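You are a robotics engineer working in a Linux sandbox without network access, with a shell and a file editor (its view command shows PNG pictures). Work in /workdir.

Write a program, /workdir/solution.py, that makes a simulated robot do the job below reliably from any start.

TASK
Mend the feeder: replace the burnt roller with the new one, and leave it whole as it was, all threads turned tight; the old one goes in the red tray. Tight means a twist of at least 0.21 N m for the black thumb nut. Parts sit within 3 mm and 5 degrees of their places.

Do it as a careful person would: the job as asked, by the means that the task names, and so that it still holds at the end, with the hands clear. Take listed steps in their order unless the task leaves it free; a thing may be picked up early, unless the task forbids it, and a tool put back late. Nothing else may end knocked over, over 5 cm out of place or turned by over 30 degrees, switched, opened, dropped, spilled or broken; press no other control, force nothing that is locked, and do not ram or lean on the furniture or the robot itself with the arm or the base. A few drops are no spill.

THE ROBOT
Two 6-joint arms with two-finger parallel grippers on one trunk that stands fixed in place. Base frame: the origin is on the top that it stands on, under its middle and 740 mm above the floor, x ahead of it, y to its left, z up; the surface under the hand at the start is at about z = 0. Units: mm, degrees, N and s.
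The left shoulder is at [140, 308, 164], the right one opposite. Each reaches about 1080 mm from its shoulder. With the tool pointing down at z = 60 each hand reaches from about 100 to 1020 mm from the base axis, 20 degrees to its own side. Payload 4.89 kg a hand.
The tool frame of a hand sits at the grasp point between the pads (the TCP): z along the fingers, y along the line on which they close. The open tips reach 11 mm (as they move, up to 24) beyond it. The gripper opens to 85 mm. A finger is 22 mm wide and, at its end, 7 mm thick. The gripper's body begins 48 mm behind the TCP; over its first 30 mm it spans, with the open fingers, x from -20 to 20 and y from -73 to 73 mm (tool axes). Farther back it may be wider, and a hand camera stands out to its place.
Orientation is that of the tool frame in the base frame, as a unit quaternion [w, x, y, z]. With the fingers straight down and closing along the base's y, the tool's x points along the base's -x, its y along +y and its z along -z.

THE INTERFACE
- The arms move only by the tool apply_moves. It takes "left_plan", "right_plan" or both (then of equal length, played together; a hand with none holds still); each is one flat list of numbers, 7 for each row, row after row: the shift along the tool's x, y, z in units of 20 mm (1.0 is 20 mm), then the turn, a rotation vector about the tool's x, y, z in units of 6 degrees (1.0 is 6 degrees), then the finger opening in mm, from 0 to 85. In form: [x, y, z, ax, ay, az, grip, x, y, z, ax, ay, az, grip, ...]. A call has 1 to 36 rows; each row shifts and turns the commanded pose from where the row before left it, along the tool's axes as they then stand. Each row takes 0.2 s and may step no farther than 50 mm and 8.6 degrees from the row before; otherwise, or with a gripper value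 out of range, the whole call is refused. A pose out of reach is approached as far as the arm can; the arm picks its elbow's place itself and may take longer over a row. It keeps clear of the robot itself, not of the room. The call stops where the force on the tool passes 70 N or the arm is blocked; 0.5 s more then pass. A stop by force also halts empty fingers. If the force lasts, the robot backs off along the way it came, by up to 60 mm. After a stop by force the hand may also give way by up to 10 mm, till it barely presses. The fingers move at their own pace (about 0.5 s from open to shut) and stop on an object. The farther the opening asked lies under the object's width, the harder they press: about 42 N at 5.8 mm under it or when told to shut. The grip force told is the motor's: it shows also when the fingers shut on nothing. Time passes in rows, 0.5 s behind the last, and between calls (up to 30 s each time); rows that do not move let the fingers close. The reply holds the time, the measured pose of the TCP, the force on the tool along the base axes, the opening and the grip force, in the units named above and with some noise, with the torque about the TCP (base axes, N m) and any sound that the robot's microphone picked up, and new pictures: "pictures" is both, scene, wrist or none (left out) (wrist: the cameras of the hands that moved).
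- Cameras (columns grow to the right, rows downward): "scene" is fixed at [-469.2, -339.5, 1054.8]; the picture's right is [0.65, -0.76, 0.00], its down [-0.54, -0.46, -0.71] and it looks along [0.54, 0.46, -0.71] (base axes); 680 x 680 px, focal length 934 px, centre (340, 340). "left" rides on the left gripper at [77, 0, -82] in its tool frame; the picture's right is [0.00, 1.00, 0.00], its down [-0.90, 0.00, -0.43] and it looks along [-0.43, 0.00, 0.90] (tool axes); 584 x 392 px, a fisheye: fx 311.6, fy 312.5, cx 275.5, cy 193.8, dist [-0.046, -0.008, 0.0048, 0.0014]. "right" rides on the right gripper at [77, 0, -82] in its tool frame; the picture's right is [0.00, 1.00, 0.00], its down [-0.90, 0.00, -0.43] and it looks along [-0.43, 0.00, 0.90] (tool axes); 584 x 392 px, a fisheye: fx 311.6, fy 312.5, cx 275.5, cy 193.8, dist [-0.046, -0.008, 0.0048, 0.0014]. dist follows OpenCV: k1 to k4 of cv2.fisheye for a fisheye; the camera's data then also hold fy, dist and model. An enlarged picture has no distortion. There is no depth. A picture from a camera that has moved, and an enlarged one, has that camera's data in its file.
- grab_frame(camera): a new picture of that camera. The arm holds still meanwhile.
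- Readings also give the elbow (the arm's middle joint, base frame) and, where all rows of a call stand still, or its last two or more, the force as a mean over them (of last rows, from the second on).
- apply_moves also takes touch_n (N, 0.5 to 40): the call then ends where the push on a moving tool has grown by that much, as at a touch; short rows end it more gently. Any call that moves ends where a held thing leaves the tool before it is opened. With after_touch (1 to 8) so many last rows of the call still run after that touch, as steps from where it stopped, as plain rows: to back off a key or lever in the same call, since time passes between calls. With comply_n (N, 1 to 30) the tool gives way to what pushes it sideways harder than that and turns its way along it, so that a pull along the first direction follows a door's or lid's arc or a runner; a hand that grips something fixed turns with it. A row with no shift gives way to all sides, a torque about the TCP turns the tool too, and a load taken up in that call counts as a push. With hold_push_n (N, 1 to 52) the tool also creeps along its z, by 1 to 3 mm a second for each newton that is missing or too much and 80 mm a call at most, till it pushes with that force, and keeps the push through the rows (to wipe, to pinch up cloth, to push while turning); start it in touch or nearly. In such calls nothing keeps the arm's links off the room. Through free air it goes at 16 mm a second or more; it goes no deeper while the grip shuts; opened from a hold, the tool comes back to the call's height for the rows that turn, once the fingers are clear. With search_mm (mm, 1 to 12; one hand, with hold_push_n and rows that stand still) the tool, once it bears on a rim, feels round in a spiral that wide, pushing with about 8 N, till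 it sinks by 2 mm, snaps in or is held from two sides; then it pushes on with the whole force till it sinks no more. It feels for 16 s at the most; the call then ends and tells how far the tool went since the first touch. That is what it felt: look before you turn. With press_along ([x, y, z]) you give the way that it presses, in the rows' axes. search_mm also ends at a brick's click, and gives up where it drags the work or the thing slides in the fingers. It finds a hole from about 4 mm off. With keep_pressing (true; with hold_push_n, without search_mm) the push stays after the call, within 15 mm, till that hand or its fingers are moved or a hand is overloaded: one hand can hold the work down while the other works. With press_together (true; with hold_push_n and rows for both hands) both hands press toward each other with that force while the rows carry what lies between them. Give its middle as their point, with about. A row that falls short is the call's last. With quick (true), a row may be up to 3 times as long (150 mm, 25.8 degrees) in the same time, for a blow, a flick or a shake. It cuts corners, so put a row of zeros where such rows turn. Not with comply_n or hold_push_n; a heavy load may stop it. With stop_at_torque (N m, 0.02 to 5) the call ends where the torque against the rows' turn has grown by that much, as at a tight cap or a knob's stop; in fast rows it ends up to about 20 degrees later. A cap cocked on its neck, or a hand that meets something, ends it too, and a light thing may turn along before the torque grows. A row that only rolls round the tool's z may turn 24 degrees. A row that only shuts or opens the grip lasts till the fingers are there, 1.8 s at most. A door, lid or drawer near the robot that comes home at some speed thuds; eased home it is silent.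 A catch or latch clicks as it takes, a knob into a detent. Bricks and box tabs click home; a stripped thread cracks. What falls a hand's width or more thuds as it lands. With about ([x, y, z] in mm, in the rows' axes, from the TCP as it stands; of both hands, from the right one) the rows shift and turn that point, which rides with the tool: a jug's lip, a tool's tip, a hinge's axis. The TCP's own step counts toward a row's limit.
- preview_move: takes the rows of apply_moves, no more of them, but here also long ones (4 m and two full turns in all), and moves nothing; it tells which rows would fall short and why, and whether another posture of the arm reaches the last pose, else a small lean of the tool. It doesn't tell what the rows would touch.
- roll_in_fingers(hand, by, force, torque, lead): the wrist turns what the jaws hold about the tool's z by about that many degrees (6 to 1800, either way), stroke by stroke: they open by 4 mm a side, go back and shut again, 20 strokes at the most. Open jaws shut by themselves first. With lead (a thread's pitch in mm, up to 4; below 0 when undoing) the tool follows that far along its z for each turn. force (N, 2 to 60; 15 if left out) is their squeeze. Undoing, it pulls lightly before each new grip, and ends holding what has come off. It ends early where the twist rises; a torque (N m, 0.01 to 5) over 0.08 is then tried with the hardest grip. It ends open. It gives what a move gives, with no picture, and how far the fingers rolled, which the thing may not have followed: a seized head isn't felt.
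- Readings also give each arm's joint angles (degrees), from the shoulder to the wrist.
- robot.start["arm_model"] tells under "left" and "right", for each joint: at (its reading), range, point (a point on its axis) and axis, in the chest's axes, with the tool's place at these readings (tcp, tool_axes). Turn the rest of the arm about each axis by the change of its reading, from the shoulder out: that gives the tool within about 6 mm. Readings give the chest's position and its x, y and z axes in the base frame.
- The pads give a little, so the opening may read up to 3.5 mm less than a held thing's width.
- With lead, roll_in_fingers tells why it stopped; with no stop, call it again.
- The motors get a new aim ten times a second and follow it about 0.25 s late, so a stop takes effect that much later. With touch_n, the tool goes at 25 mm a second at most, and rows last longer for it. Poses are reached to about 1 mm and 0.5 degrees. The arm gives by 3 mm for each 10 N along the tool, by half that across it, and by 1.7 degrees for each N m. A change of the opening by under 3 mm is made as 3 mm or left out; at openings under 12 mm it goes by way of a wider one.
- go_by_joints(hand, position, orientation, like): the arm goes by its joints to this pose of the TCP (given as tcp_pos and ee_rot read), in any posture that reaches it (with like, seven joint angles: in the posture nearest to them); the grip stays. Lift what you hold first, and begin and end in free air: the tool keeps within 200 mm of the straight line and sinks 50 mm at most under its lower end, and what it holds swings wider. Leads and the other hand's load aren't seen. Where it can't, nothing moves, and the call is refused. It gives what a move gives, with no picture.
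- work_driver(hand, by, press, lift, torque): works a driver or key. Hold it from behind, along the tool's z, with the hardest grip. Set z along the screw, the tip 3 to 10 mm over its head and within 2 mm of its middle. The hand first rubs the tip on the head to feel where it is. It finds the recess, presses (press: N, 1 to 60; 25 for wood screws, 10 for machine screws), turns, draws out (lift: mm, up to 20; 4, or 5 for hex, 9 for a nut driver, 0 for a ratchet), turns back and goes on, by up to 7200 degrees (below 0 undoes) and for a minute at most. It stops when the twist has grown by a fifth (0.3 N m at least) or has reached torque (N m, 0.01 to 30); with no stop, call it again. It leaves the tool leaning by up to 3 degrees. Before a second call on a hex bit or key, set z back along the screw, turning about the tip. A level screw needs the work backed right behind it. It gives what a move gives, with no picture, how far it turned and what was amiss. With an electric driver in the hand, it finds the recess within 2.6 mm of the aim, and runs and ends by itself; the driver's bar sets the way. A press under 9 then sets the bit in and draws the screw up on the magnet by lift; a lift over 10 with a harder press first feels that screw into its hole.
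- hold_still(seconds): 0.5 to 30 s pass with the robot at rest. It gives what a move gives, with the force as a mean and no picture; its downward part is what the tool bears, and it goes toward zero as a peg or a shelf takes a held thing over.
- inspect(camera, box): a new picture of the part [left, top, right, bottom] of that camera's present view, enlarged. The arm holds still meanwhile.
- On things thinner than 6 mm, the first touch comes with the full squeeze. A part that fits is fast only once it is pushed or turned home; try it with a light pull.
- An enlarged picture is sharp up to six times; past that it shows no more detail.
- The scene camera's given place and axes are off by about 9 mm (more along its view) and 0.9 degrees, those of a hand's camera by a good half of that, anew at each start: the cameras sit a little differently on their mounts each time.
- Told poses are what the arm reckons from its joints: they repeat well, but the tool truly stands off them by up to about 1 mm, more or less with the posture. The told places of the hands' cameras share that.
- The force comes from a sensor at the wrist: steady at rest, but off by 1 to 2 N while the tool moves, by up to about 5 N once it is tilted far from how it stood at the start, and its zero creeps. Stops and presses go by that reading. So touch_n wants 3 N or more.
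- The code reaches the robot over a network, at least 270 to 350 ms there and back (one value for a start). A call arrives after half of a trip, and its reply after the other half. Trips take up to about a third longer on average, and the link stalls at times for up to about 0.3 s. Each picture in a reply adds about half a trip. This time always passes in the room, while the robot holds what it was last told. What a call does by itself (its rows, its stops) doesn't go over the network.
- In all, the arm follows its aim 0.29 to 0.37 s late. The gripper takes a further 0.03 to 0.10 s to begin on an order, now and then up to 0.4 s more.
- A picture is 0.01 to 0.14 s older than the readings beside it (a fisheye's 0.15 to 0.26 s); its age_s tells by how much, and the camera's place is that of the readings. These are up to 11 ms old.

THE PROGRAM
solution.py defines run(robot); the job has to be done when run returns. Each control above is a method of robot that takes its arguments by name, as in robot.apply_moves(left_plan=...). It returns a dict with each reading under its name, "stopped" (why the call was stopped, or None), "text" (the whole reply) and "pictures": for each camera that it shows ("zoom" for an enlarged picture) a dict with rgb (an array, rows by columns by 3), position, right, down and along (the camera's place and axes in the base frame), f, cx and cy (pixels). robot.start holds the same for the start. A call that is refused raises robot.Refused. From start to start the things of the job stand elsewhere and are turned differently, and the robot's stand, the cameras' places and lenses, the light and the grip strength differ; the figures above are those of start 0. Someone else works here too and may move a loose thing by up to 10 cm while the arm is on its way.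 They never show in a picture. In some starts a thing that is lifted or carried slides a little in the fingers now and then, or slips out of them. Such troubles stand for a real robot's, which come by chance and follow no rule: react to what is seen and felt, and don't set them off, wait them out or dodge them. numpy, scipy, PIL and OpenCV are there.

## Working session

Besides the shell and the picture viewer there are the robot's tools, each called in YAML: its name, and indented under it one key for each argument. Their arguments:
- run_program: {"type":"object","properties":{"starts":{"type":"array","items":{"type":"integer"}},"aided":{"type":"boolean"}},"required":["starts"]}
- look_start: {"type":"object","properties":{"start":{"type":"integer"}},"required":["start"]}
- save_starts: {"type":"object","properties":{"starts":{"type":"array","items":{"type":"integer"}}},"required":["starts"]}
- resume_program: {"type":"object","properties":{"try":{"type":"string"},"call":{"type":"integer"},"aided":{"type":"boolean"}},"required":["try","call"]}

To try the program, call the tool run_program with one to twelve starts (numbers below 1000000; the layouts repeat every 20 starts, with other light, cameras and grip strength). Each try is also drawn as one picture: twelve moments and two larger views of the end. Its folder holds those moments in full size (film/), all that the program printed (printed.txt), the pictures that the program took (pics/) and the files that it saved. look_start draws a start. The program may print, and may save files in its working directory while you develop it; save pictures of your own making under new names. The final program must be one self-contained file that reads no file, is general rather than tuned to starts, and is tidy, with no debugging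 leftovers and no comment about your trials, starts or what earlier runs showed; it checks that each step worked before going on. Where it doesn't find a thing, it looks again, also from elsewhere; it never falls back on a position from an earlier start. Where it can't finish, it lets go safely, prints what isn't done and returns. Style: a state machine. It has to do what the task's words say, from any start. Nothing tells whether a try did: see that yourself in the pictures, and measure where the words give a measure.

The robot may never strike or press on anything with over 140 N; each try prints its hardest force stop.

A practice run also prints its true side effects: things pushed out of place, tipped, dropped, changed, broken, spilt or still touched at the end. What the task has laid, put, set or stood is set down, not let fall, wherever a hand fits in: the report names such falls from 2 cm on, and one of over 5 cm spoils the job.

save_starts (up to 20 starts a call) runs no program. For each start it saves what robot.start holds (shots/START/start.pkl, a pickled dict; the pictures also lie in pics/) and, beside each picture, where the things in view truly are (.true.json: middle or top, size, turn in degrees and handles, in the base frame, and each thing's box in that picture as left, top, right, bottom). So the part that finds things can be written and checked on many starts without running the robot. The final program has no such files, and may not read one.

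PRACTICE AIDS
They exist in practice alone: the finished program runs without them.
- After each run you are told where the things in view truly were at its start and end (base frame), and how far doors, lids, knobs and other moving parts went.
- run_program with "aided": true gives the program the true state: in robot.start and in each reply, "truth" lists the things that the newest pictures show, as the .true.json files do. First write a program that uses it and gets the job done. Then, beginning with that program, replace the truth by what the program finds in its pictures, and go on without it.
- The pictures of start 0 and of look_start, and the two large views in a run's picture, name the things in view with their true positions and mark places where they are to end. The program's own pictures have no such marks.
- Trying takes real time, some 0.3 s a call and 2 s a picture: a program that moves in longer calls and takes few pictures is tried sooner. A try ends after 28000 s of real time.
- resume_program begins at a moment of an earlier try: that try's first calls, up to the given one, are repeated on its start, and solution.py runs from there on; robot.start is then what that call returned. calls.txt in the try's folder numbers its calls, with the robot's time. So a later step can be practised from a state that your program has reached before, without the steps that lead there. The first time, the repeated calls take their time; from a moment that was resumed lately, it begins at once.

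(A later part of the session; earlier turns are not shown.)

run_program:
  starts: [1000,1001,1003,1004,1006,1009,1011,1012,1014,1017,1018,1019]

```text
start 1000: the program ran to its end; ended at 1028 s after 423 calls; force stops 0; side effects: none; picture: runs/038_start1000/film.png
truly, at the start (base frame, mm): metal drive roller middle [270.0, 272.0, 42.0], turned -90.0 degrees; new roller middle [149.0, 281.0, 24.0], turned -16.0 degrees; brass collar middle [270.0, 272.0, 72.0], turned -90.0 degrees; brass collar middle [270.0, 228.0, 72.0], turned -90.0 degrees; bridge bar middle [270.0, 250.0, 83.0], turned -90.0 degrees; orange guard middle [270.0, 250.0, 100.0], turned -90.0 degrees; blue shaft cap middle [270.0, 273.0, 95.0], turned -90.0 degrees; blue shaft cap middle [270.0, 228.0, 95.0], turned -90.0 degrees; black thumb nut middle [270.0, 342.0, 100.0], turned -90.0 degrees; black thumb nut middle [270.0, 158.0, 100.0], turned -90.0 degrees; burnt roller middle [270.0, 228.0, 42.0], turned -90.0 degrees; scrap top [157.0, 23.0, 4.0], turned -60.0 degrees; leaflet middle [567.0, 368.0, 133.0], turned -107.0 degrees; red tray middle [157.0, 23.0, 18.0], turned -60.0 degrees
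truly, at the end (base frame, mm): metal drive roller middle [270.0, 272.0, 42.0], turned -90.0 degrees; new roller middle [270.0, 228.0, 42.0], turned -27.0 degrees; brass collar middle [270.0, 272.0, 72.0], turned -90.0 degrees; brass collar middle [270.0, 227.0, 72.0], turned -90.0 degrees; bridge bar middle [270.0, 250.0, 83.0], turned -90.0 degrees; orange guard middle [269.0, 250.0, 100.0], turned -90.0 degrees; blue shaft cap middle [270.0, 272.0, 95.0], turned -90.0 degrees; blue shaft cap middle [270.0, 228.0, 95.0], turned 42.0 degrees; black thumb nut middle [270.0, 342.0, 100.0], turned 75.0 degrees; black thumb nut middle [270.0, 158.0, 100.0], turned -53.0 degrees; burnt roller middle [156.0, 22.0, 28.0], turned -135.0 degrees; scrap top [157.0, 23.0, 4.0], turned -60.0 degrees; red tray middle [157.0, 23.0, 18.0], turned -60.0 degrees
The thumb nut is on the table.
The thumb nut is on the table.
The guard is on the table.
The cap is on the table.
The cap is on the table.
The bridge bar is on the table.
The collar is on the table.
The burnt roller is in the red tray.
The new roller is on the feeder.
The collar is on the feeder.
The bridge bar is on the feeder.
Setback in PICK: the cap is no longer between the fingers.
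Setback in PICK: the cap is not where it was seen.
Found the cap on the table.
The cap is on the feeder.
The cap is on the feeder.
The guard is on the feeder.
Tightened a thumb nut to 0.31 N m.
The thumb nut is on the feeder.
Tightened a thumb nut to 0.32 N m.
The thumb nut is on the feeder.
The feeder is mended.

start 1001: the program ran to its end; ended at 1065 s after 405 calls; force stops 0; side effects: none; picture: runs/038_start1001/film.png
truly, at the start (base frame, mm): metal drive roller middle [210.0, -182.0, 42.0], turned -45.0 degrees; new roller middle [10.0, -137.0, 24.0], turned 177.0 degrees; bridge bar middle [226.0, -198.0, 83.0], turned -45.0 degrees; orange guard middle [226.0, -198.0, 100.0], turned -45.0 degrees; black thumb nut middle [161.0, -133.0, 100.0], turned -45.0 degrees; black thumb nut middle [291.0, -263.0, 100.0], turned -45.0 degrees; burnt roller middle [242.0, -214.0, 42.0], turned -45.0 degrees; scrap top [414.0, -327.0, 4.0], turned -52.0 degrees; red tray middle [414.0, -327.0, 18.0], turned -52.0 degrees; leaflet middle [353.0, 61.0, 133.0], turned -32.0 degrees
truly, at the end (base frame, mm): metal drive roller middle [210.0, -182.0, 42.0], turned -45.0 degrees; new roller middle [242.0, -214.0, 42.0], turned 175.0 degrees; bridge bar middle [226.0, -198.0, 83.0], turned -45.0 degrees; orange guard middle [226.0, -198.0, 100.0], turned -45.0 degrees; black thumb nut middle [161.0, -133.0, 100.0], turned -115.0 degrees; black thumb nut middle [291.0, -263.0, 100.0], turned 28.0 degrees; burnt roller middle [414.0, -328.0, 28.0], turned -128.0 degrees; scrap top [414.0, -327.0, 4.0], turned -52.0 degrees; red tray middle [414.0, -327.0, 18.0], turned -52.0 degrees; leaflet middle [353.0, 61.0, 133.0], turned -32.0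 degrees
The thumb nut is on the table.
The thumb nut is on the table.
The guard is on the table.
The cap is on the table.
The cap is on the table.
The bridge bar is on the table.
The collar is on the table.
The burnt roller is in the red tray.
The new roller is on the feeder.
The collar is on the feeder.
Setback in PICK: the fingers met something on the way down.
Setback in PICK: the bridge bar is not where it was seen.
Found the bridge bar on the table.
The bridge bar is on the feeder.
The cap is on the feeder.
The cap is on the feeder.
The guard is on the feeder.
Tightened a thumb nut to 0.35 N m.
The thumb nut is on the feeder.
Tightened a thumb nut to 0.33 N m.
The thumb nut is on the feeder.
The feeder is mended.

start 1003: the program ran to its end; ended at 1005 s after 400 calls; force stops 0; side effects: none; picture: runs/038_start1003/film.png
truly, at the start (base frame, mm): metal drive roller middle [270.0, 172.0, 42.0], turned -90.0 degrees; new roller middle [355.0, 300.0, 24.0], turned -126.0 degrees; bridge bar middle [270.0, 150.0, 83.0], turned -90.0 degrees; orange guard middle [270.0, 150.0, 100.0], turned -90.0 degrees; black thumb nut middle [270.0, 242.0, 100.0], turned -90.0 degrees; black thumb nut middle [270.0, 58.0, 100.0], turned -90.0 degrees; burnt roller middle [270.0, 128.0, 42.0], turned -90.0 degrees; scrap top [159.0, -99.0, 4.0], turned -114.0 degrees; leaflet middle [583.0, 233.0, 133.0], turned -75.0 degrees
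truly, at the end (base frame, mm): metal drive roller middle [270.0, 172.0, 42.0], turned -90.0 degrees; new roller middle [270.0, 128.0, 42.0], turned -98.0 degrees; bridge bar middle [270.0, 150.0, 83.0], turned -90.0 degrees; orange guard middle [270.0, 150.0, 100.0], turned -90.0 degrees; blue shaft cap middle [270.0, 172.0, 95.0], turned -108.0 degrees; blue shaft cap middle [270.0, 127.0, 95.0], turned -90.0 degrees; black thumb nut middle [270.0, 242.0, 100.0], turned -172.0 degrees; black thumb nut middle [270.0, 58.0, 100.0], turned -111.0 degrees; burnt roller middle [158.0, -100.0, 28.0], turned 171.0 degrees; scrap top [159.0, -99.0, 4.0], turned -114.0 degrees; red tray middle [159.0, -99.0, 18.0], turned -114.0 degrees
The thumb nut is on the table.
The thumb nut is on the table.
The guard is on the table.
The cap is on the table.
The cap is on the table.
The bridge bar is on the table.
The collar is on the table.
The burnt roller is in the red tray.
The new roller is on the feeder.
The collar is on the feeder.
The bridge bar is on the feeder.
The cap is on the feeder.
The cap is on the feeder.
Setback in PICK: the guard is not where it was seen.
Found the guard on the table.
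The guard is on the feeder.
Tightened a thumb nut to 0.37 N m.
The thumb nut is on the feeder.
Tightened a thumb nut to 0.34 N m.
The thumb nut is on the feeder.
The feeder is mended.

start 1004: the program ran to its end; ended at 806 s after 309 calls; force stops 0; side effects: fu bridge is still touched; picture: runs/038_start1004/film.png
truly, at the start (base frame, mm): metal drive roller middle [270.0, -127.0, 42.0], turned -90.0 degrees; new roller middle [392.0, -204.0, 24.0], turned -19.0 degrees; brass collar middle [270.0, -127.0, 72.0], turned -90.0 degrees; brass collar middle [270.0, -172.0, 72.0], turned -90.0 degrees; bridge bar middle [270.0, -150.0, 83.0], turned -90.0 degrees; orange guard middle [270.0, -150.0, 100.0], turned -90.0 degrees; blue shaft cap middle [270.0, -127.0, 95.0], turned -90.0 degrees; blue shaft cap middle [270.0, -172.0, 95.0], turned -90.0 degrees; black thumb nut middle [270.0, -58.0, 100.0], turned -90.0 degrees; black thumb nut middle [270.0, -242.0, 100.0], turned -90.0 degrees; burnt roller middle [270.0, -172.0, 42.0], turned -90.0 degrees; scrap top [241.0, -371.0, 4.0], turned -72.0 degrees; leaflet middle [577.0, -274.0, 133.0], turned -81.0 degrees
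truly, at the end (base frame, mm): metal drive roller middle [270.0, -127.0, 42.0], turned -90.0 degrees; new roller middle [270.0, -172.0, 42.0], turned 12.0 degrees; brass collar middle [270.0, -127.0, 72.0], turned -90.0 degrees; brass collar middle [270.0, -172.0, 72.0], turned -112.0 degrees; bridge bar middle [266.0, 238.0, 159.0], turned 2.0 degrees; orange guard middle [261.0, 60.0, 12.0], turned 0.0 degrees; blue shaft cap middle [381.0, -40.0, 7.0], turned -60.0 degrees; blue shaft cap middle [400.0, -300.0, 7.0], turned -120.0 degrees; black thumb nut middle [381.0, -119.0, 9.0], turned -169.0 degrees; black thumb nut middle [140.0, -59.0, 9.0], turned 37.0 degrees; burnt roller middle [244.0, -369.0, 28.0], turned -147.0 degrees; scrap top [241.0, -371.0, 4.0], turned -72.0 degrees
The thumb nut is on the table.
The thumb nut is on the table.
The guard is on the table.
The cap is on the table.
The cap is on the table.
The bridge bar is on the table.
The collar is on the table.
The burnt roller needs another grip to go into the tray.
The burnt roller is in the red tray.
The new roller is on the feeder.
The collar is on the feeder.
Setback in PICK: the bridge bar is no longer between the fingers.
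Setback in PICK: the bridge bar is not where it was seen.
Found the bridge bar on the table.
Setback in PICK: the bridge bar cannot be taken in the usual way.
Setback in RESCUE: there is no room for the bridge bar.
Setback in PARK: there is no room for the bridge bar.
Setback in PARK: there is no room for the bridge bar.
Setback in PARK: there is no room for the bridge bar.
Setback in PARK: there is no room for the bridge bar.
Setback in PARK: there is no room for the bridge bar.
Setback in PARK: there is no room for the bridge bar.
Setback in PARK: there is no room for the bridge bar.
Setback in PARK: there is no room for the bridge bar.
Setback in PARK: there is no room for the bridge bar.
Setback in PARK: there is no room for the bridge bar.
Setback in PARK: there is no room for the bridge bar.
Setback in PARK: there is no room for the bridge bar.
Setback in PARK: there is no room for the bridge bar.
Setback in PARK: there is no room for the bridge bar.
Setback in PARK: there is no room for the bridge bar.
Setback in PARK: there is no room for the bridge bar.
Setback in PARK: there is no room for the bridge bar.
Setback in PARK: there is no room for the bridge bar.
Setback in PARK: there is no room for the bridge bar.
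Setback in PARK: there is no room for the bridge bar.
Setback in PARK: there is no room for the bridge bar.
Setback in PARK: there is no room for the bridge bar.
Setback in PARK: there is no room for the bridge bar.
While letting go: there is no room for the bridge bar.
Not done: the bridge bar on the feeder.
Not done: the cap on the feeder.
Not done: the cap on the feeder.
Not done: the guard on the feeder.
Not done: the thumb nut on the feeder.
Not done: the thumb nut on the feeder.

start 1006: the program ran to its end; ended at 1014 s after 408 calls; force stops 0; side effects: none; picture: runs/038_start1006/film.png
truly, at the start (base frame, mm): metal drive roller middle [210.0, -182.0, 42.0], turned -45.0 degrees; new roller middle [15.0, -187.0, 24.0], turned 1.0 degrees; brass collar middle [210.0, -182.0, 72.0], turned -45.0 degrees; brass collar middle [242.0, -214.0, 72.0], turned -45.0 degrees; bridge bar middle [226.0, -198.0, 83.0], turned -45.0 degrees; orange guard middle [226.0, -198.0, 100.0], turned -45.0 degrees; blue shaft cap middle [242.0, -214.0, 95.0], turned -45.0 degrees; black thumb nut middle [161.0, -133.0, 100.0], turned -45.0 degrees; black thumb nut middle [291.0, -263.0, 100.0], turned -45.0 degrees; burnt roller middle [242.0, -214.0, 42.0], turned -45.0 degrees; scrap top [312.0, -426.0, 4.0], turned -45.0 degrees; red tray middle [312.0, -426.0, 18.0], turned -45.0 degrees; leaflet middle [350.0, 87.0, 133.0], turned -33.0 degrees
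truly, at the end (base frame, mm): metal drive roller middle [210.0, -182.0, 42.0], turned -45.0 degrees; new roller middle [242.0, -214.0, 42.0], turned -23.0 degrees; bridge bar middle [227.0, -198.0, 83.0], turned -45.0 degrees; orange guard middle [227.0, -198.0, 100.0], turned -45.0 degrees; black thumb nut middle [161.0, -133.0, 100.0], turned -111.0 degrees; black thumb nut middle [291.0, -263.0, 100.0], turned -23.0 degrees; burnt roller middle [312.0, -426.0, 28.0], turned -120.0 degrees; scrap top [312.0, -426.0, 4.0], turned -45.0 degrees; red tray middle [312.0, -426.0, 18.0], turned -45.0 degrees
The thumb nut is on the table.
The thumb nut is on the table.
The guard is on the table.
The cap is on the table.
The cap is on the table.
The bridge bar is on the table.
The collar is on the table.
The burnt roller is in the red tray.
The new roller is on the feeder.
Setback in PICK: the collar slipped out of the fingers.
Found the collar on the table.
The collar is on the feeder.
The bridge bar is on the feeder.
The cap is on the feeder.
The cap is on the feeder.
The guard is on the feeder.
Tightened a thumb nut to 0.36 N m.
The thumb nut is on the feeder.
Tightened a thumb nut to 0.31 N m.
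The thumb nut is on the feeder.
The feeder is mended.

start 1009: the program ran to its end; ended at 1055 s after 430 calls; force stops 0; side effects: none; picture: runs/038_start1009/film.png
truly, at the start (base frame, mm): metal drive roller middle [210.0, -182.0, 42.0], turned -45.0 degrees; new roller middle [-1.0, -263.0, 24.0], turned 3.0 degrees; brass collar middle [210.0, -182.0, 72.0], turned -45.0 degrees; brass collar middle [242.0, -214.0, 72.0], turned -45.0 degrees; bridge bar middle [226.0, -198.0, 83.0], turned -45.0 degrees; orange guard middle [226.0, -198.0, 100.0], turned -45.0 degrees; blue shaft cap middle [210.0, -182.0, 95.0], turned -45.0 degrees; blue shaft cap middle [242.0, -214.0, 95.0], turned -45.0 degrees; black thumb nut middle [161.0, -133.0, 100.0], turned -45.0 degrees; black thumb nut middle [291.0, -263.0, 100.0], turned -45.0 degrees; burnt roller middle [242.0, -214.0, 42.0], turned -45.0 degrees; scrap top [318.0, -412.0, 4.0], turned -32.0 degrees; leaflet middle [441.0, 2.0, 133.0], turned -42.0 degrees
truly, at the end (base frame, mm): metal drive roller middle [210.0, -182.0, 42.0], turned -45.0 degrees; new roller middle [242.0, -214.0, 42.0], turned -179.0 degrees; bridge bar middle [227.0, -198.0, 83.0], turned -45.0 degrees; orange guard middle [227.0, -198.0, 100.0], turned -45.0 degrees; black thumb nut middle [161.0, -133.0, 100.0], turned -161.0 degrees; black thumb nut middle [291.0, -263.0, 100.0], turned -54.0 degrees; burnt roller middle [320.0, -412.0, 28.0], turned -92.0 degrees; scrap top [318.0, -412.0, 4.0], turned -32.0 degrees; red tray middle [318.0, -412.0, 18.0], turned -32.0 degrees
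The thumb nut is on the table.
The thumb nut is on the table.
The guard is on the table.
The cap is on the table.
The cap is on the table.
The bridge bar is on the table.
The collar is on the table.
The burnt roller is in the red tray.
The new roller is on the feeder.
The collar is on the feeder.
The bridge bar is on the feeder.
The cap is on the feeder.
Setback in PICK: the cap is no longer between the fingers.
Setback in PICK: the cap is not where it was seen.
Found the cap on the table.
The cap is on the feeder.
The guard is on the feeder.
Tightened a thumb nut to 0.41 N m.
The thumb nut is on the feeder.
Tightened a thumb nut to 0.38 N m.
The thumb nut is on the feeder.
The feeder is mended.

start 1011: the program ran to its end; ended at 1073 s after 437 calls; force stops 0; side effects: none; picture: runs/038_start1011/film.png
truly, at the start (base frame, mm): metal drive roller middle [270.0, -127.0, 42.0], turned -90.0 degrees; new roller middle [379.0, -150.0, 24.0], turned 36.0 degrees; bridge bar middle [270.0, -150.0, 83.0], turned -90.0 degrees; orange guard middle [270.0, -150.0, 100.0], turned -90.0 degrees; black thumb nut middle [270.0, -58.0, 100.0], turned -90.0 degrees; black thumb nut middle [270.0, -242.0, 100.0], turned -90.0 degrees; burnt roller middle [270.0, -172.0, 42.0], turned -90.0 degrees; scrap top [239.0, -387.0, 4.0], turned -62.0 degrees; red tray middle [239.0, -387.0, 18.0], turned -62.0 degrees; leaflet middle [606.0, -270.0, 133.0], turned -94.0 degrees
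truly, at the end (base frame, mm): metal drive roller middle [270.0, -127.0, 42.0], turned -90.0 degrees; new roller middle [270.0, -173.0, 42.0], turned -111.0 degrees; bridge bar middle [270.0, -150.0, 83.0], turned -90.0 degrees; orange guard middle [269.0, -151.0, 100.0], turned -90.0 degrees; black thumb nut middle [270.0, -58.0, 100.0], turned -79.0 degrees; black thumb nut middle [270.0, -242.0, 100.0], turned 33.0 degrees; burnt roller middle [240.0, -386.0, 28.0], turned 43.0 degrees; scrap top [239.0, -387.0, 4.0], turned -62.0 degrees; red tray middle [239.0, -387.0, 18.0], turned -62.0 degrees; leaflet middle [606.0, -270.0, 133.0], turned -94.0 degrees
The thumb nut is on the table.
The thumb nut is on the table.
The guard is on the table.
The cap is on the table.
The cap is on the table.
The bridge bar is on the table.
The collar is on the table.
The burnt roller needs another grip to go into the tray.
The burnt roller is in the red tray.
The new roller is on the feeder.
The collar is on the feeder.
The bridge bar is on the feeder.
The cap is on the feeder.
The cap is on the feeder.
The guard is on the feeder.
The thumb nut has slid in the fingers; taking it anew.
Tightened a thumb nut to 0.37 N m.
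The thumb nut is on the feeder.
Tightened a thumb nut to 0.34 N m.
The thumb nut is on the feeder.
The feeder is mended.

start 1012: the program ran to its end; ended at 943 s after 385 calls; force stops 0; side effects: none; picture: runs/038_start1012/film.png
truly, at the start (base frame, mm): metal drive roller middle [210.0, -182.0, 42.0], turned -45.0 degrees; new roller middle [48.0, -105.0, 24.0], turned 153.0 degrees; brass collar middle [210.0, -182.0, 72.0], turned -45.0 degrees; brass collar middle [242.0, -214.0, 72.0], turned -45.0 degrees; bridge bar middle [226.0, -198.0, 83.0], turned -45.0 degrees; orange guard middle [226.0, -198.0, 100.0], turned -45.0 degrees; blue shaft cap middle [210.0, -182.0, 95.0], turned -45.0 degrees; blue shaft cap middle [242.0, -214.0, 95.0], turned -45.0 degrees; black thumb nut middle [161.0, -133.0, 100.0], turned -45.0 degrees; black thumb nut middle [291.0, -263.0, 100.0], turned -45.0 degrees; burnt roller middle [242.0, -214.0, 42.0], turned -45.0 degrees; scrap top [339.0, -447.0, 4.0], turned -18.0 degrees; leaflet middle [513.0, -45.0, 133.0], turned -54.0 degrees; red tray middle [339.0, -447.0, 18.0], turned -18.0 degrees
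truly, at the end (base frame, mm): metal drive roller middle [210.0, -182.0, 42.0], turned -45.0 degrees; new roller middle [242.0, -214.0, 42.0], turned -165.0 degrees; bridge bar middle [227.0, -198.0, 83.0], turned -45.0 degrees; orange guard middle [227.0, -198.0, 100.0], turned -45.0 degrees; black thumb nut middle [161.0, -133.0, 100.0], turned -115.0 degrees; black thumb nut middle [291.0, -263.0, 100.0], turned -106.0 degrees; burnt roller middle [338.0, -452.0, 28.0], turned -94.0 degrees; scrap top [339.0, -447.0, 4.0], turned -18.0 degrees; red tray middle [339.0, -447.0, 18.0], turned -18.0 degrees
The thumb nut is on the table.
The thumb nut is on the table.
The guard is on the table.
The cap is on the table.
The cap is on the table.
The bridge bar is on the table.
The collar is on the table.
The burnt roller is in the red tray.
The new roller is on the feeder.
The collar is on the feeder.
The bridge bar is on the feeder.
The cap is on the feeder.
The cap is on the feeder.
The guard is on the feeder.
Tightened a thumb nut to 0.31 N m.
The thumb nut is on the feeder.
Tightened a thumb nut to 0.33 N m.
The thumb nut is on the feeder.
The feeder is mended.

start 1014: the program ran to its end; ended at 1068 s after 410 calls; force stops 0; side effects: none; picture: runs/038_start1014/film.png
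truly, at the start (base frame, mm): metal drive roller middle [281.0, -253.0, 42.0], turned -45.0 degrees; new roller middle [138.0, -107.0, 24.0], turned -129.0 degrees; bridge bar middle [297.0, -269.0, 83.0], turned -45.0 degrees; orange guard middle [297.0, -269.0, 100.0], turned -45.0 degrees; black thumb nut middle [232.0, -204.0, 100.0], turned -45.0 degrees; black thumb nut middle [362.0, -334.0, 100.0], turned -45.0 degrees; burnt roller middle [313.0, -285.0, 42.0], turned -45.0 degrees; scrap top [419.0, -462.0, 4.0], turned -38.0 degrees; leaflet middle [496.0, -79.0, 133.0], turned -31.0 degrees; red tray middle [419.0, -462.0, 18.0], turned -38.0 degrees
truly, at the end (base frame, mm): metal drive roller middle [281.0, -253.0, 42.0], turned -45.0 degrees; new roller middle [313.0, -285.0, 42.0], turned -152.0 degrees; bridge bar middle [297.0, -269.0, 83.0], turned -45.0 degrees; orange guard middle [297.0, -268.0, 100.0], turned -45.0 degrees; black thumb nut middle [232.0, -204.0, 100.0], turned 88.0 degrees; black thumb nut middle [362.0, -334.0, 100.0], turned -167.0 degrees; burnt roller middle [418.0, -463.0, 28.0], turned -97.0 degrees; scrap top [419.0, -462.0, 4.0], turned -38.0 degrees; red tray middle [419.0, -462.0, 18.0], turned -38.0 degrees; leaflet middle [496.0, -79.0, 133.0], turned -31.0 degrees
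The thumb nut is on the table.
The thumb nut is on the table.
The guard is on the table.
The cap is on the table.
The cap is on the table.
The bridge bar is on the table.
The collar is on the table.
The burnt roller is in the red tray.
The new roller is on the feeder.
Setback in PICK: the collar is no longer between the fingers.
Setback in PICK: the collar is not where it was seen.
Found the collar on the table.
The collar is on the feeder.
The bridge bar is on the feeder.
The cap is on the feeder.
The cap is on the feeder.
The guard is on the feeder.
Tightened a thumb nut to 0.32 N m.
The thumb nut is on the feeder.
Tightened a thumb nut to 0.36 N m.
The thumb nut is on the feeder.
The feeder is mended.

start 1017: the program ran to its end; ended at 1030 s after 426 calls; force stops 0; side effects: none; picture: runs/038_start1017/film.png
truly, at the start (base frame, mm): metal drive roller middle [270.0, -227.0, 42.0], turned -90.0 degrees; new roller middle [246.0, 92.0, 24.0], turned -91.0 degrees; bridge bar middle [270.0, -250.0, 83.0], turned -90.0 degrees; orange guard middle [270.0, -250.0, 100.0], turned -90.0 degrees; black thumb nut middle [270.0, -158.0, 100.0], turned -90.0 degrees; black thumb nut middle [270.0, -342.0, 100.0], turned -90.0 degrees; burnt roller middle [270.0, -272.0, 42.0], turned -90.0 degrees; scrap top [270.0, -502.0, 4.0], turned -118.0 degrees; leaflet middle [536.0, -260.0, 133.0], turned -103.0 degrees; red tray middle [270.0, -502.0, 18.0], turned -118.0 degrees
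truly, at the end (base frame, mm): metal drive roller middle [270.0, -227.0, 42.0], turned -90.0 degrees; new roller middle [270.0, -273.0, 42.0], turned -106.0 degrees; bridge bar middle [271.0, -250.0, 83.0], turned -90.0 degrees; orange guard middle [270.0, -250.0, 100.0], turned -90.0 degrees; black thumb nut middle [270.0, -158.0, 100.0], turned 49.0 degrees; black thumb nut middle [270.0, -342.0, 100.0], turned 137.0 degrees; burnt roller middle [285.0, -489.0, 28.0], turned -178.0 degrees; scrap top [270.0, -502.0, 4.0], turned -118.0 degrees; red tray middle [270.0, -502.0, 18.0], turned -118.0 degrees; leaflet middle [536.0, -260.0, 133.0], turned -103.0 degrees
The thumb nut is on the table.
The thumb nut is on the table.
The guard is on the table.
The cap is on the table.
The cap is on the table.
Setback in PARK: the bridge bar slipped out of the fingers.
Found the bridge bar on the table.
The bridge bar is on the table.
The collar is on the table.
The burnt roller is in the red tray.
The new roller is on the feeder.
The collar is on the feeder.
The bridge bar is on the feeder.
Setback in PICK: the cap is not where it was seen.
Found the cap on the table.
The cap is on the feeder.
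The cap is on the feeder.
The guard is on the feeder.
Tightened a thumb nut to 0.37 N m.
The thumb nut is on the feeder.
Tightened a thumb nut to 0.37 N m.
The thumb nut is on the feeder.
The feeder is mended.

start 1018: the program ran to its end; ended at 1268 s after 572 calls; force stops 0; side effects: none; picture: runs/038_start1018/film.png
truly, at the start (base frame, mm): metal drive roller middle [140.0, -111.0, 42.0], turned -45.0 degrees; new roller middle [-28.0, -256.0, 24.0], turned 146.0 degrees; brass collar middle [140.0, -111.0, 72.0], turned -45.0 degrees; brass collar middle [171.0, -143.0, 72.0], turned -45.0 degrees; bridge bar middle [156.0, -127.0, 83.0], turned -45.0 degrees; orange guard middle [156.0, -127.0, 100.0], turned -45.0 degrees; blue shaft cap middle [140.0, -111.0, 95.0], turned -45.0 degrees; blue shaft cap middle [171.0, -143.0, 95.0], turned -45.0 degrees; black thumb nut middle [91.0, -62.0, 100.0], turned -45.0 degrees; black thumb nut middle [221.0, -192.0, 100.0], turned -45.0 degrees; burnt roller middle [171.0, -143.0, 42.0], turned -45.0 degrees; scrap top [237.0, -326.0, 4.0], turned -66.0 degrees; leaflet middle [408.0, 26.0, 133.0], turned -35.0 degrees
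truly, at the end (base frame, mm): metal drive roller middle [140.0, -111.0, 42.0], turned -45.0 degrees; new roller middle [171.0, -143.0, 42.0], turned 174.0 degrees; brass collar middle [140.0, -111.0, 72.0], turned -45.0 degrees; brass collar middle [172.0, -143.0, 72.0], turned -22.0 degrees; bridge bar middle [156.0, -128.0, 83.0], turned -45.0 degrees; orange guard middle [400.0, -298.0, 12.0], turned -75.0 degrees; blue shaft cap middle [140.0, -111.0, 95.0], turned -64.0 degrees; blue shaft cap middle [171.0, -143.0, 95.0], turned -44.0 degrees; black thumb nut middle [242.0, -60.0, 9.0], turned 69.0 degrees; black thumb nut middle [301.0, -100.0, 9.0], turned -40.0 degrees; burnt roller middle [240.0, -324.0, 28.0], turned -125.0 degrees; scrap top [237.0, -326.0, 4.0], turned -66.0 degrees; red tray middle [237.0, -326.0, 18.0], turned -66.0 degrees; leaflet middle [408.0, 26.0, 133.0], turned -35.0 degrees
The thumb nut is on the table.
The thumb nut is on the table.
Found the guard on the table.
The guard is on the table.
The cap is on the table.
The cap is on the table.
The bridge bar is on the table.
The collar is on the table.
The burnt roller needs another grip to go into the tray.
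The burnt roller is in the red tray.
The new roller is on the feeder.
The collar is on the feeder.
The bridge bar is on the feeder.
The cap is on the feeder.
The cap has slid in the fingers; taking it anew.
The cap has slid in the fingers; taking it anew.
The cap is on the feeder.
Setback in PICK: the guard is not where it was seen.
Found the guard on the table.
Setback in PICK: the guard is no longer between the fingers.
Setback in PICK: the guard is not where it was seen.
Found the guard on the table.
Setback in PICK: the guard is not where it was seen.
Found the guard on the table.
Setback in PICK: the guard is not where it was seen.
Found the guard on the table.
Setback in PICK: the guard is not where it was seen.
Found the guard on the table.
Setback in PICK: the guard is not where it was seen.
Found the guard on the table.
Setback in PICK: the guard is not where it was seen.
Found the guard on the table.
Setback in PICK: the guard is not where it was seen.
Found the guard on the table.
Setback in PICK: the guard is not where it was seen.
Found the guard on the table.
Setback in PICK: the guard is not where it was seen.
Found the guard on the table.
Setback in PICK: the guard is not where it was seen.
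Found the guard on the table.
Setback in PICK: the guard is not where it was seen.
Not done: the guard on the feeder.
Not done: the thumb nut on the feeder.
Not done: the thumb nut on the feeder.

start 1019: the program ran to its end; ended at 993 s after 405 calls; force stops 0; side effects: none; picture: runs/038_start1019/film.png
truly, at the start (base frame, mm): metal drive roller middle [270.0, -27.0, 42.0], turned -90.0 degrees; new roller middle [166.0, 28.0, 24.0], turned 139.0 degrees; brass collar middle [270.0, -27.0, 72.0], turned -90.0 degrees; brass collar middle [270.0, -72.0, 72.0], turned -90.0 degrees; bridge bar middle [270.0, -50.0, 83.0], turned -90.0 degrees; orange guard middle [270.0, -50.0, 100.0], turned -90.0 degrees; blue shaft cap middle [270.0, -27.0, 95.0], turned -90.0 degrees; blue shaft cap middle [270.0, -72.0, 95.0], turned -90.0 degrees; black thumb nut middle [270.0, 42.0, 100.0], turned -90.0 degrees; black thumb nut middle [270.0, -142.0, 100.0], turned -90.0 degrees; burnt roller middle [270.0, -72.0, 42.0], turned -90.0 degrees; scrap top [152.0, -223.0, 4.0], turned -120.0 degrees; leaflet middle [602.0, -46.0, 133.0], turned -109.0 degrees
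truly, at the end (base frame, mm): metal drive roller middle [270.0, -27.0, 42.0], turned -90.0 degrees; new roller middle [270.0, -72.0, 42.0], turned 74.0 degrees; bridge bar middle [270.0, -50.0, 83.0], turned -90.0 degrees; orange guard middle [270.0, -50.0, 100.0], turned -90.0 degrees; black thumb nut middle [270.0, 42.0, 100.0], turned 162.0 degrees; black thumb nut middle [270.0, -142.0, 100.0], turned 144.0 degrees; burnt roller middle [156.0, -207.0, 28.0], turned -60.0 degrees; scrap top [152.0, -223.0, 4.0], turned -120.0 degrees; red tray middle [152.0, -223.0, 18.0], turned -120.0 degrees
The thumb nut is on the table.
The thumb nut is on the table.
The guard is on the table.
The cap is on the table.
The cap is on the table.
The bridge bar is on the table.
The collar is on the table.
The burnt roller is in the red tray.
The new roller is on the feeder.
The collar is on the feeder.
The bridge bar is on the feeder.
The cap is on the feeder.
The cap is on the feeder.
The guard is on the feeder.
Setback in PICK: the thumb nut is no longer between the fingers.
Setback in PICK: the thumb nut is not where it was seen.
Found the thumb nut on the table.
Tightened a thumb nut to 0.32 N m.
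The thumb nut is on the feeder.
Tightened a thumb nut to 0.35 N m.
The thumb nut is on the feeder.
The feeder is mended.
```

```bash
cd /workdir && sed -n 1,60p src/6_job.py | head -5; wc -l src/*; sed -n 1040,1215p solution.py
```

```text
# ------------------------------------------------------------------- the job

class State(Enum):
  134 src/1_shapes.py
   90 src/2_parts.py
  388 src/3_vision.py
  162 src/4_room.py
  222 src/5_hand.py
  875 src/6_job.py
 1871 total
        if room > -8:
            return raised(pose, max(0.0, 0.5 - room))
    return None


class Job:
    """Each state is a method that returns the next one; a Setback leads to RECOVER."""

    def __init__(self, robot):
        self.feeder, self.leaflet, self.tray = Thing(FEEDER), Thing(LEAFLET), Thing(TRAY)
        self.wall = Thing(WALL, Place.ROOM)
        self.nuts = [Thing(NUT, Place.FEEDER) for _ in range(2)]
        self.caps = [Thing(CAP, Place.FEEDER) for _ in range(2)]
        self.guard, self.bar, self.collar, self.old = (
            Thing(kind, Place.FEEDER) for kind in (GUARD, BAR, COLLAR, OLD_ROLLER))
        self.new = Thing(NEW_ROLLER)
        stack = [*self.nuts, self.guard, *self.caps, self.bar, self.collar]
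        self.things = [self.feeder, self.leaflet, self.wall, self.tray, *stack, self.old, self.new]
        self.steps = ([(part, Place.TABLE) for part in stack] + [(self.old, Place.TRAY)]
                      + [(part, Place.FEEDER) for part in (self.new, *stack[::-1])])
        self.movable, self.unchecked = stack, [self.old, *self.nuts]
        self.hands = [Hand(robot, name, self.things) for name in ("left", "right")]
        self.hands[0].other, self.hands[1].other = self.hands[1], self.hands[0]
        self.hand, self.troubles = self.hands[0], (Setback, robot.Refused, ValueError, cv2.error)
        self.table, self.views = Table(), []
        self.effort, self.resume = 0, State.SURVEY
        self.stroke, self.free_twist = 0, 0.0    # the room for turning a nut, and the twist with none

    @property
    def part(self):
        return self.steps[0][0]

    @property
    def hurried(self):
        """After many setbacks with one part, the checks by eye give way to those by feel."""
        return self.effort > PATIENCE / 2

    def run(self):
        state = State.SURVEY
        while state is not State.DONE:
            try:
                state = getattr(self, state.name.lower())()
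            except self.troubles as trouble:
                print(f"Setback in {state.name}: {trouble}.")
                state = State.RECOVER
            self.effort += 1
            if self.effort > PATIENCE and state is not State.DONE:
                state = State.GIVE_UP

    # The states

    def survey(self):
        """Finds the feeder and the leaflet from high up, chooses a hand and moves the other away."""
        hands = sorted(self.hands, key=lambda hand: hand.side * hand.pose[1, 3])
        stances = [posture(hand.side, hand.aim) for hand in hands]
        for hand in hands:
            hand.move(at_height(hand.aim, 410), 35)
        for yaw, tilt in ((180, 25), (180, 0), (240, 10), (120, 10)):
            for hand in hands:
                hand.travel(shift(260, hand.side * 200, 410) @ turn(z=hand.side * yaw) @ DOWN @ turn(y=tilt))
                stances.append(posture(hand.side, hand.aim))
                self.look_round(hand)
            guard = best_of((match for view in self.views for match in find(GUARD, view, [], 88)), 0.17)
            if guard is not None:
                break
        else:
            raise Setback("the feeder is nowhere to be seen")
        self.place_feeder(guard if guard[:2, 1] @ guard[:2, 3] > 0 else guard @ turn(z=180))
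        self.leaflet.pose = find_leaflet(self.views, self.feeder.pose)
        self.place_wall(stances)
        self.hand = self.hands[0 if guard[1, 3] > 0 else 1]
        self.rest(self.hand.other)
        self.resume = State.CALIBRATE
        return State.CALIBRATE

    def calibrate(self):
        """Sees the guard from four sides, which fixes both the feeder's place and the camera's seat."""
        hand, close_ups = self.hand, []
        for roll, height in ((-135, 320), (-45, 180), (45, 320), (135, 180)):
            tools = [upright_tool(hand.side, raised(self.feeder.pose, height + more), roll) for more in (0, 60, 110)]
            if any(hand.clearance(tool, hand.surroundings()) > 12 and hand.travel(tool) for tool in tools):
                self.look_round(hand)
                close_ups.append(hand.zoom(self.guard.solids(), 15))
        if len(close_ups) < 3:
            raise Setback("the feeder cannot be seen from enough sides")
        seeds = [self.guard.pose @ shift(along) for along in (0, -10, 10, -20, 20, -30, 30)]
        if not any(self.match_guard(seed, close_ups) for seed in seeds):
            hand.lens.mount, self.resume = np.eye(4), State.SURVEY
            raise Setback("the guard's outline does not fit the pictures")
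        if (leaflet := find_leaflet(self.views, self.feeder.pose)) is not None:
            self.leaflet.pose = leaflet
        for thing in (self.tray, self.new):
            if not self.spot(thing, self.views):
                self.search(thing)
        self.resume, self.effort = State.NEXT, 0
        return State.NEXT

    def next(self):
        """Decides what the part whose turn it is still needs."""
        if not self.steps:
            return State.CHECK
        part, goal = self.steps[0]
        if part.pose is None:
            return State.IDENTIFY
        if part.place is Place.LOST:
            return State.LOCATE
        if part.place is Place.AWKWARD:
            return State.RESCUE
        if part.place is Place.HAND:
            return {Place.TABLE: State.PARK, Place.TRAY: State.SCRAP, Place.FEEDER: State.MOUNT}[goal]
        if part.place is not goal:
            return State.UNSCREW if part.kind is NUT and part.place is Place.FEEDER else State.PICK
        if goal is Place.FEEDER and part.kind in (NUT, CAP) and not part.fast:
            return State.TIGHTEN if part.kind is NUT else State.PRESS
        print(f"The {part.kind.name} is {goal.value}.")
        self.steps.pop(0)
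        self.effort = 0
        return State.NEXT

    def identify(self):
        """Tells the burnt roller from the metal one by the colour of their tops."""
        hand, shafts = self.hand, [self.feeder.pose @ shift(u) for u in (-SHAFT, SHAFT)]
        tools = [raised(self.feeder.pose, 100) @ turn(z=yaw) @ DOWN for yaw in range(0, 360, 45)]
        for tool in hand.ranked(tools, obstacles=hand.surroundings([self.feeder]))[:4]:
            if hand.travel(hover(tool)):
                view = hand.zoom([apply(shaft, drum(22, (18, 66))) for shaft in shafts])
                brown = [view.sample(view.colour("brown"), view.pixels(apply(shaft, drum(18, (66,))))[None]).mean()
                         for shaft in shafts]
                if max(brown) > 2 * min(brown) + 0.15:
                    shaft = shafts[int(np.argmax(brown))]
                    self.old.pose = self.old.home = self.new.home = raised(shaft, PLATE_TOP)
                    self.collar.pose = self.collar.home = raised(self.old.pose, OLD_ROLLER.height)
                    return State.NEXT
        raise Setback("it is not clear which roller is burnt")

    def locate(self):
        """Looks for a part that has fallen or been moved: on its own pins, then round about."""
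        hand, part = self.hand, self.part
        hand.set_opening(85)
        if apart(part.pose, part.home) < 80 and self.sits_on_pins(part):
            part.place = Place.FEEDER
        elif not self.track_down(part):
            self.effort += PATIENCE // 3
            raise Setback(f"the {part.kind.name} is nowhere to be seen")
        print(f"Found the {part.kind.name} {part.place.value}.")
        return State.NEXT

    def rescue(self):
        """Takes a part that lies awkwardly by any grip that fits, and sets it down in the open."""
        hand, part = self.hand, self.part
        toppled = lean_of(part.pose) > 30
        hand.set_opening(part.kind.width + TIGHT_FIT)
        grasps, part.place = self.odd_grasps(part), Place.LOST
        grasp = hand.go_above(grasps, 130)
        if grasp is None and part is self.old and apart(part.pose @ part.kind.middle, self.tray.pose) < 45:
            part.place = Place.TRAY
            return State.NEXT
        if grasp is None:
            self.effort += PATIENCE // 6
            if not self.make_room(part):
                self.shove(part)
            raise Setback(f"no grip fits on the {part.kind.name}")
        grip = inverse(grasp) @ facing(part, grasp)
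        hand.barred.append(grasp)
        self.go_down_on(grasp, part.kind.across(grip) + TIGHT_FIT)
        self.close_on(part, 4)
        hand.barred.pop()
        self.take_up(part, grip)
        hand.move(hover(grasp, 130), 14)
        self.park()
        if toppled or part.place is Place.LOST:
            part.place = Place.LOST
            self.examine(part, part.pose)
        return State.NEXT

    def unscrew(self):
```

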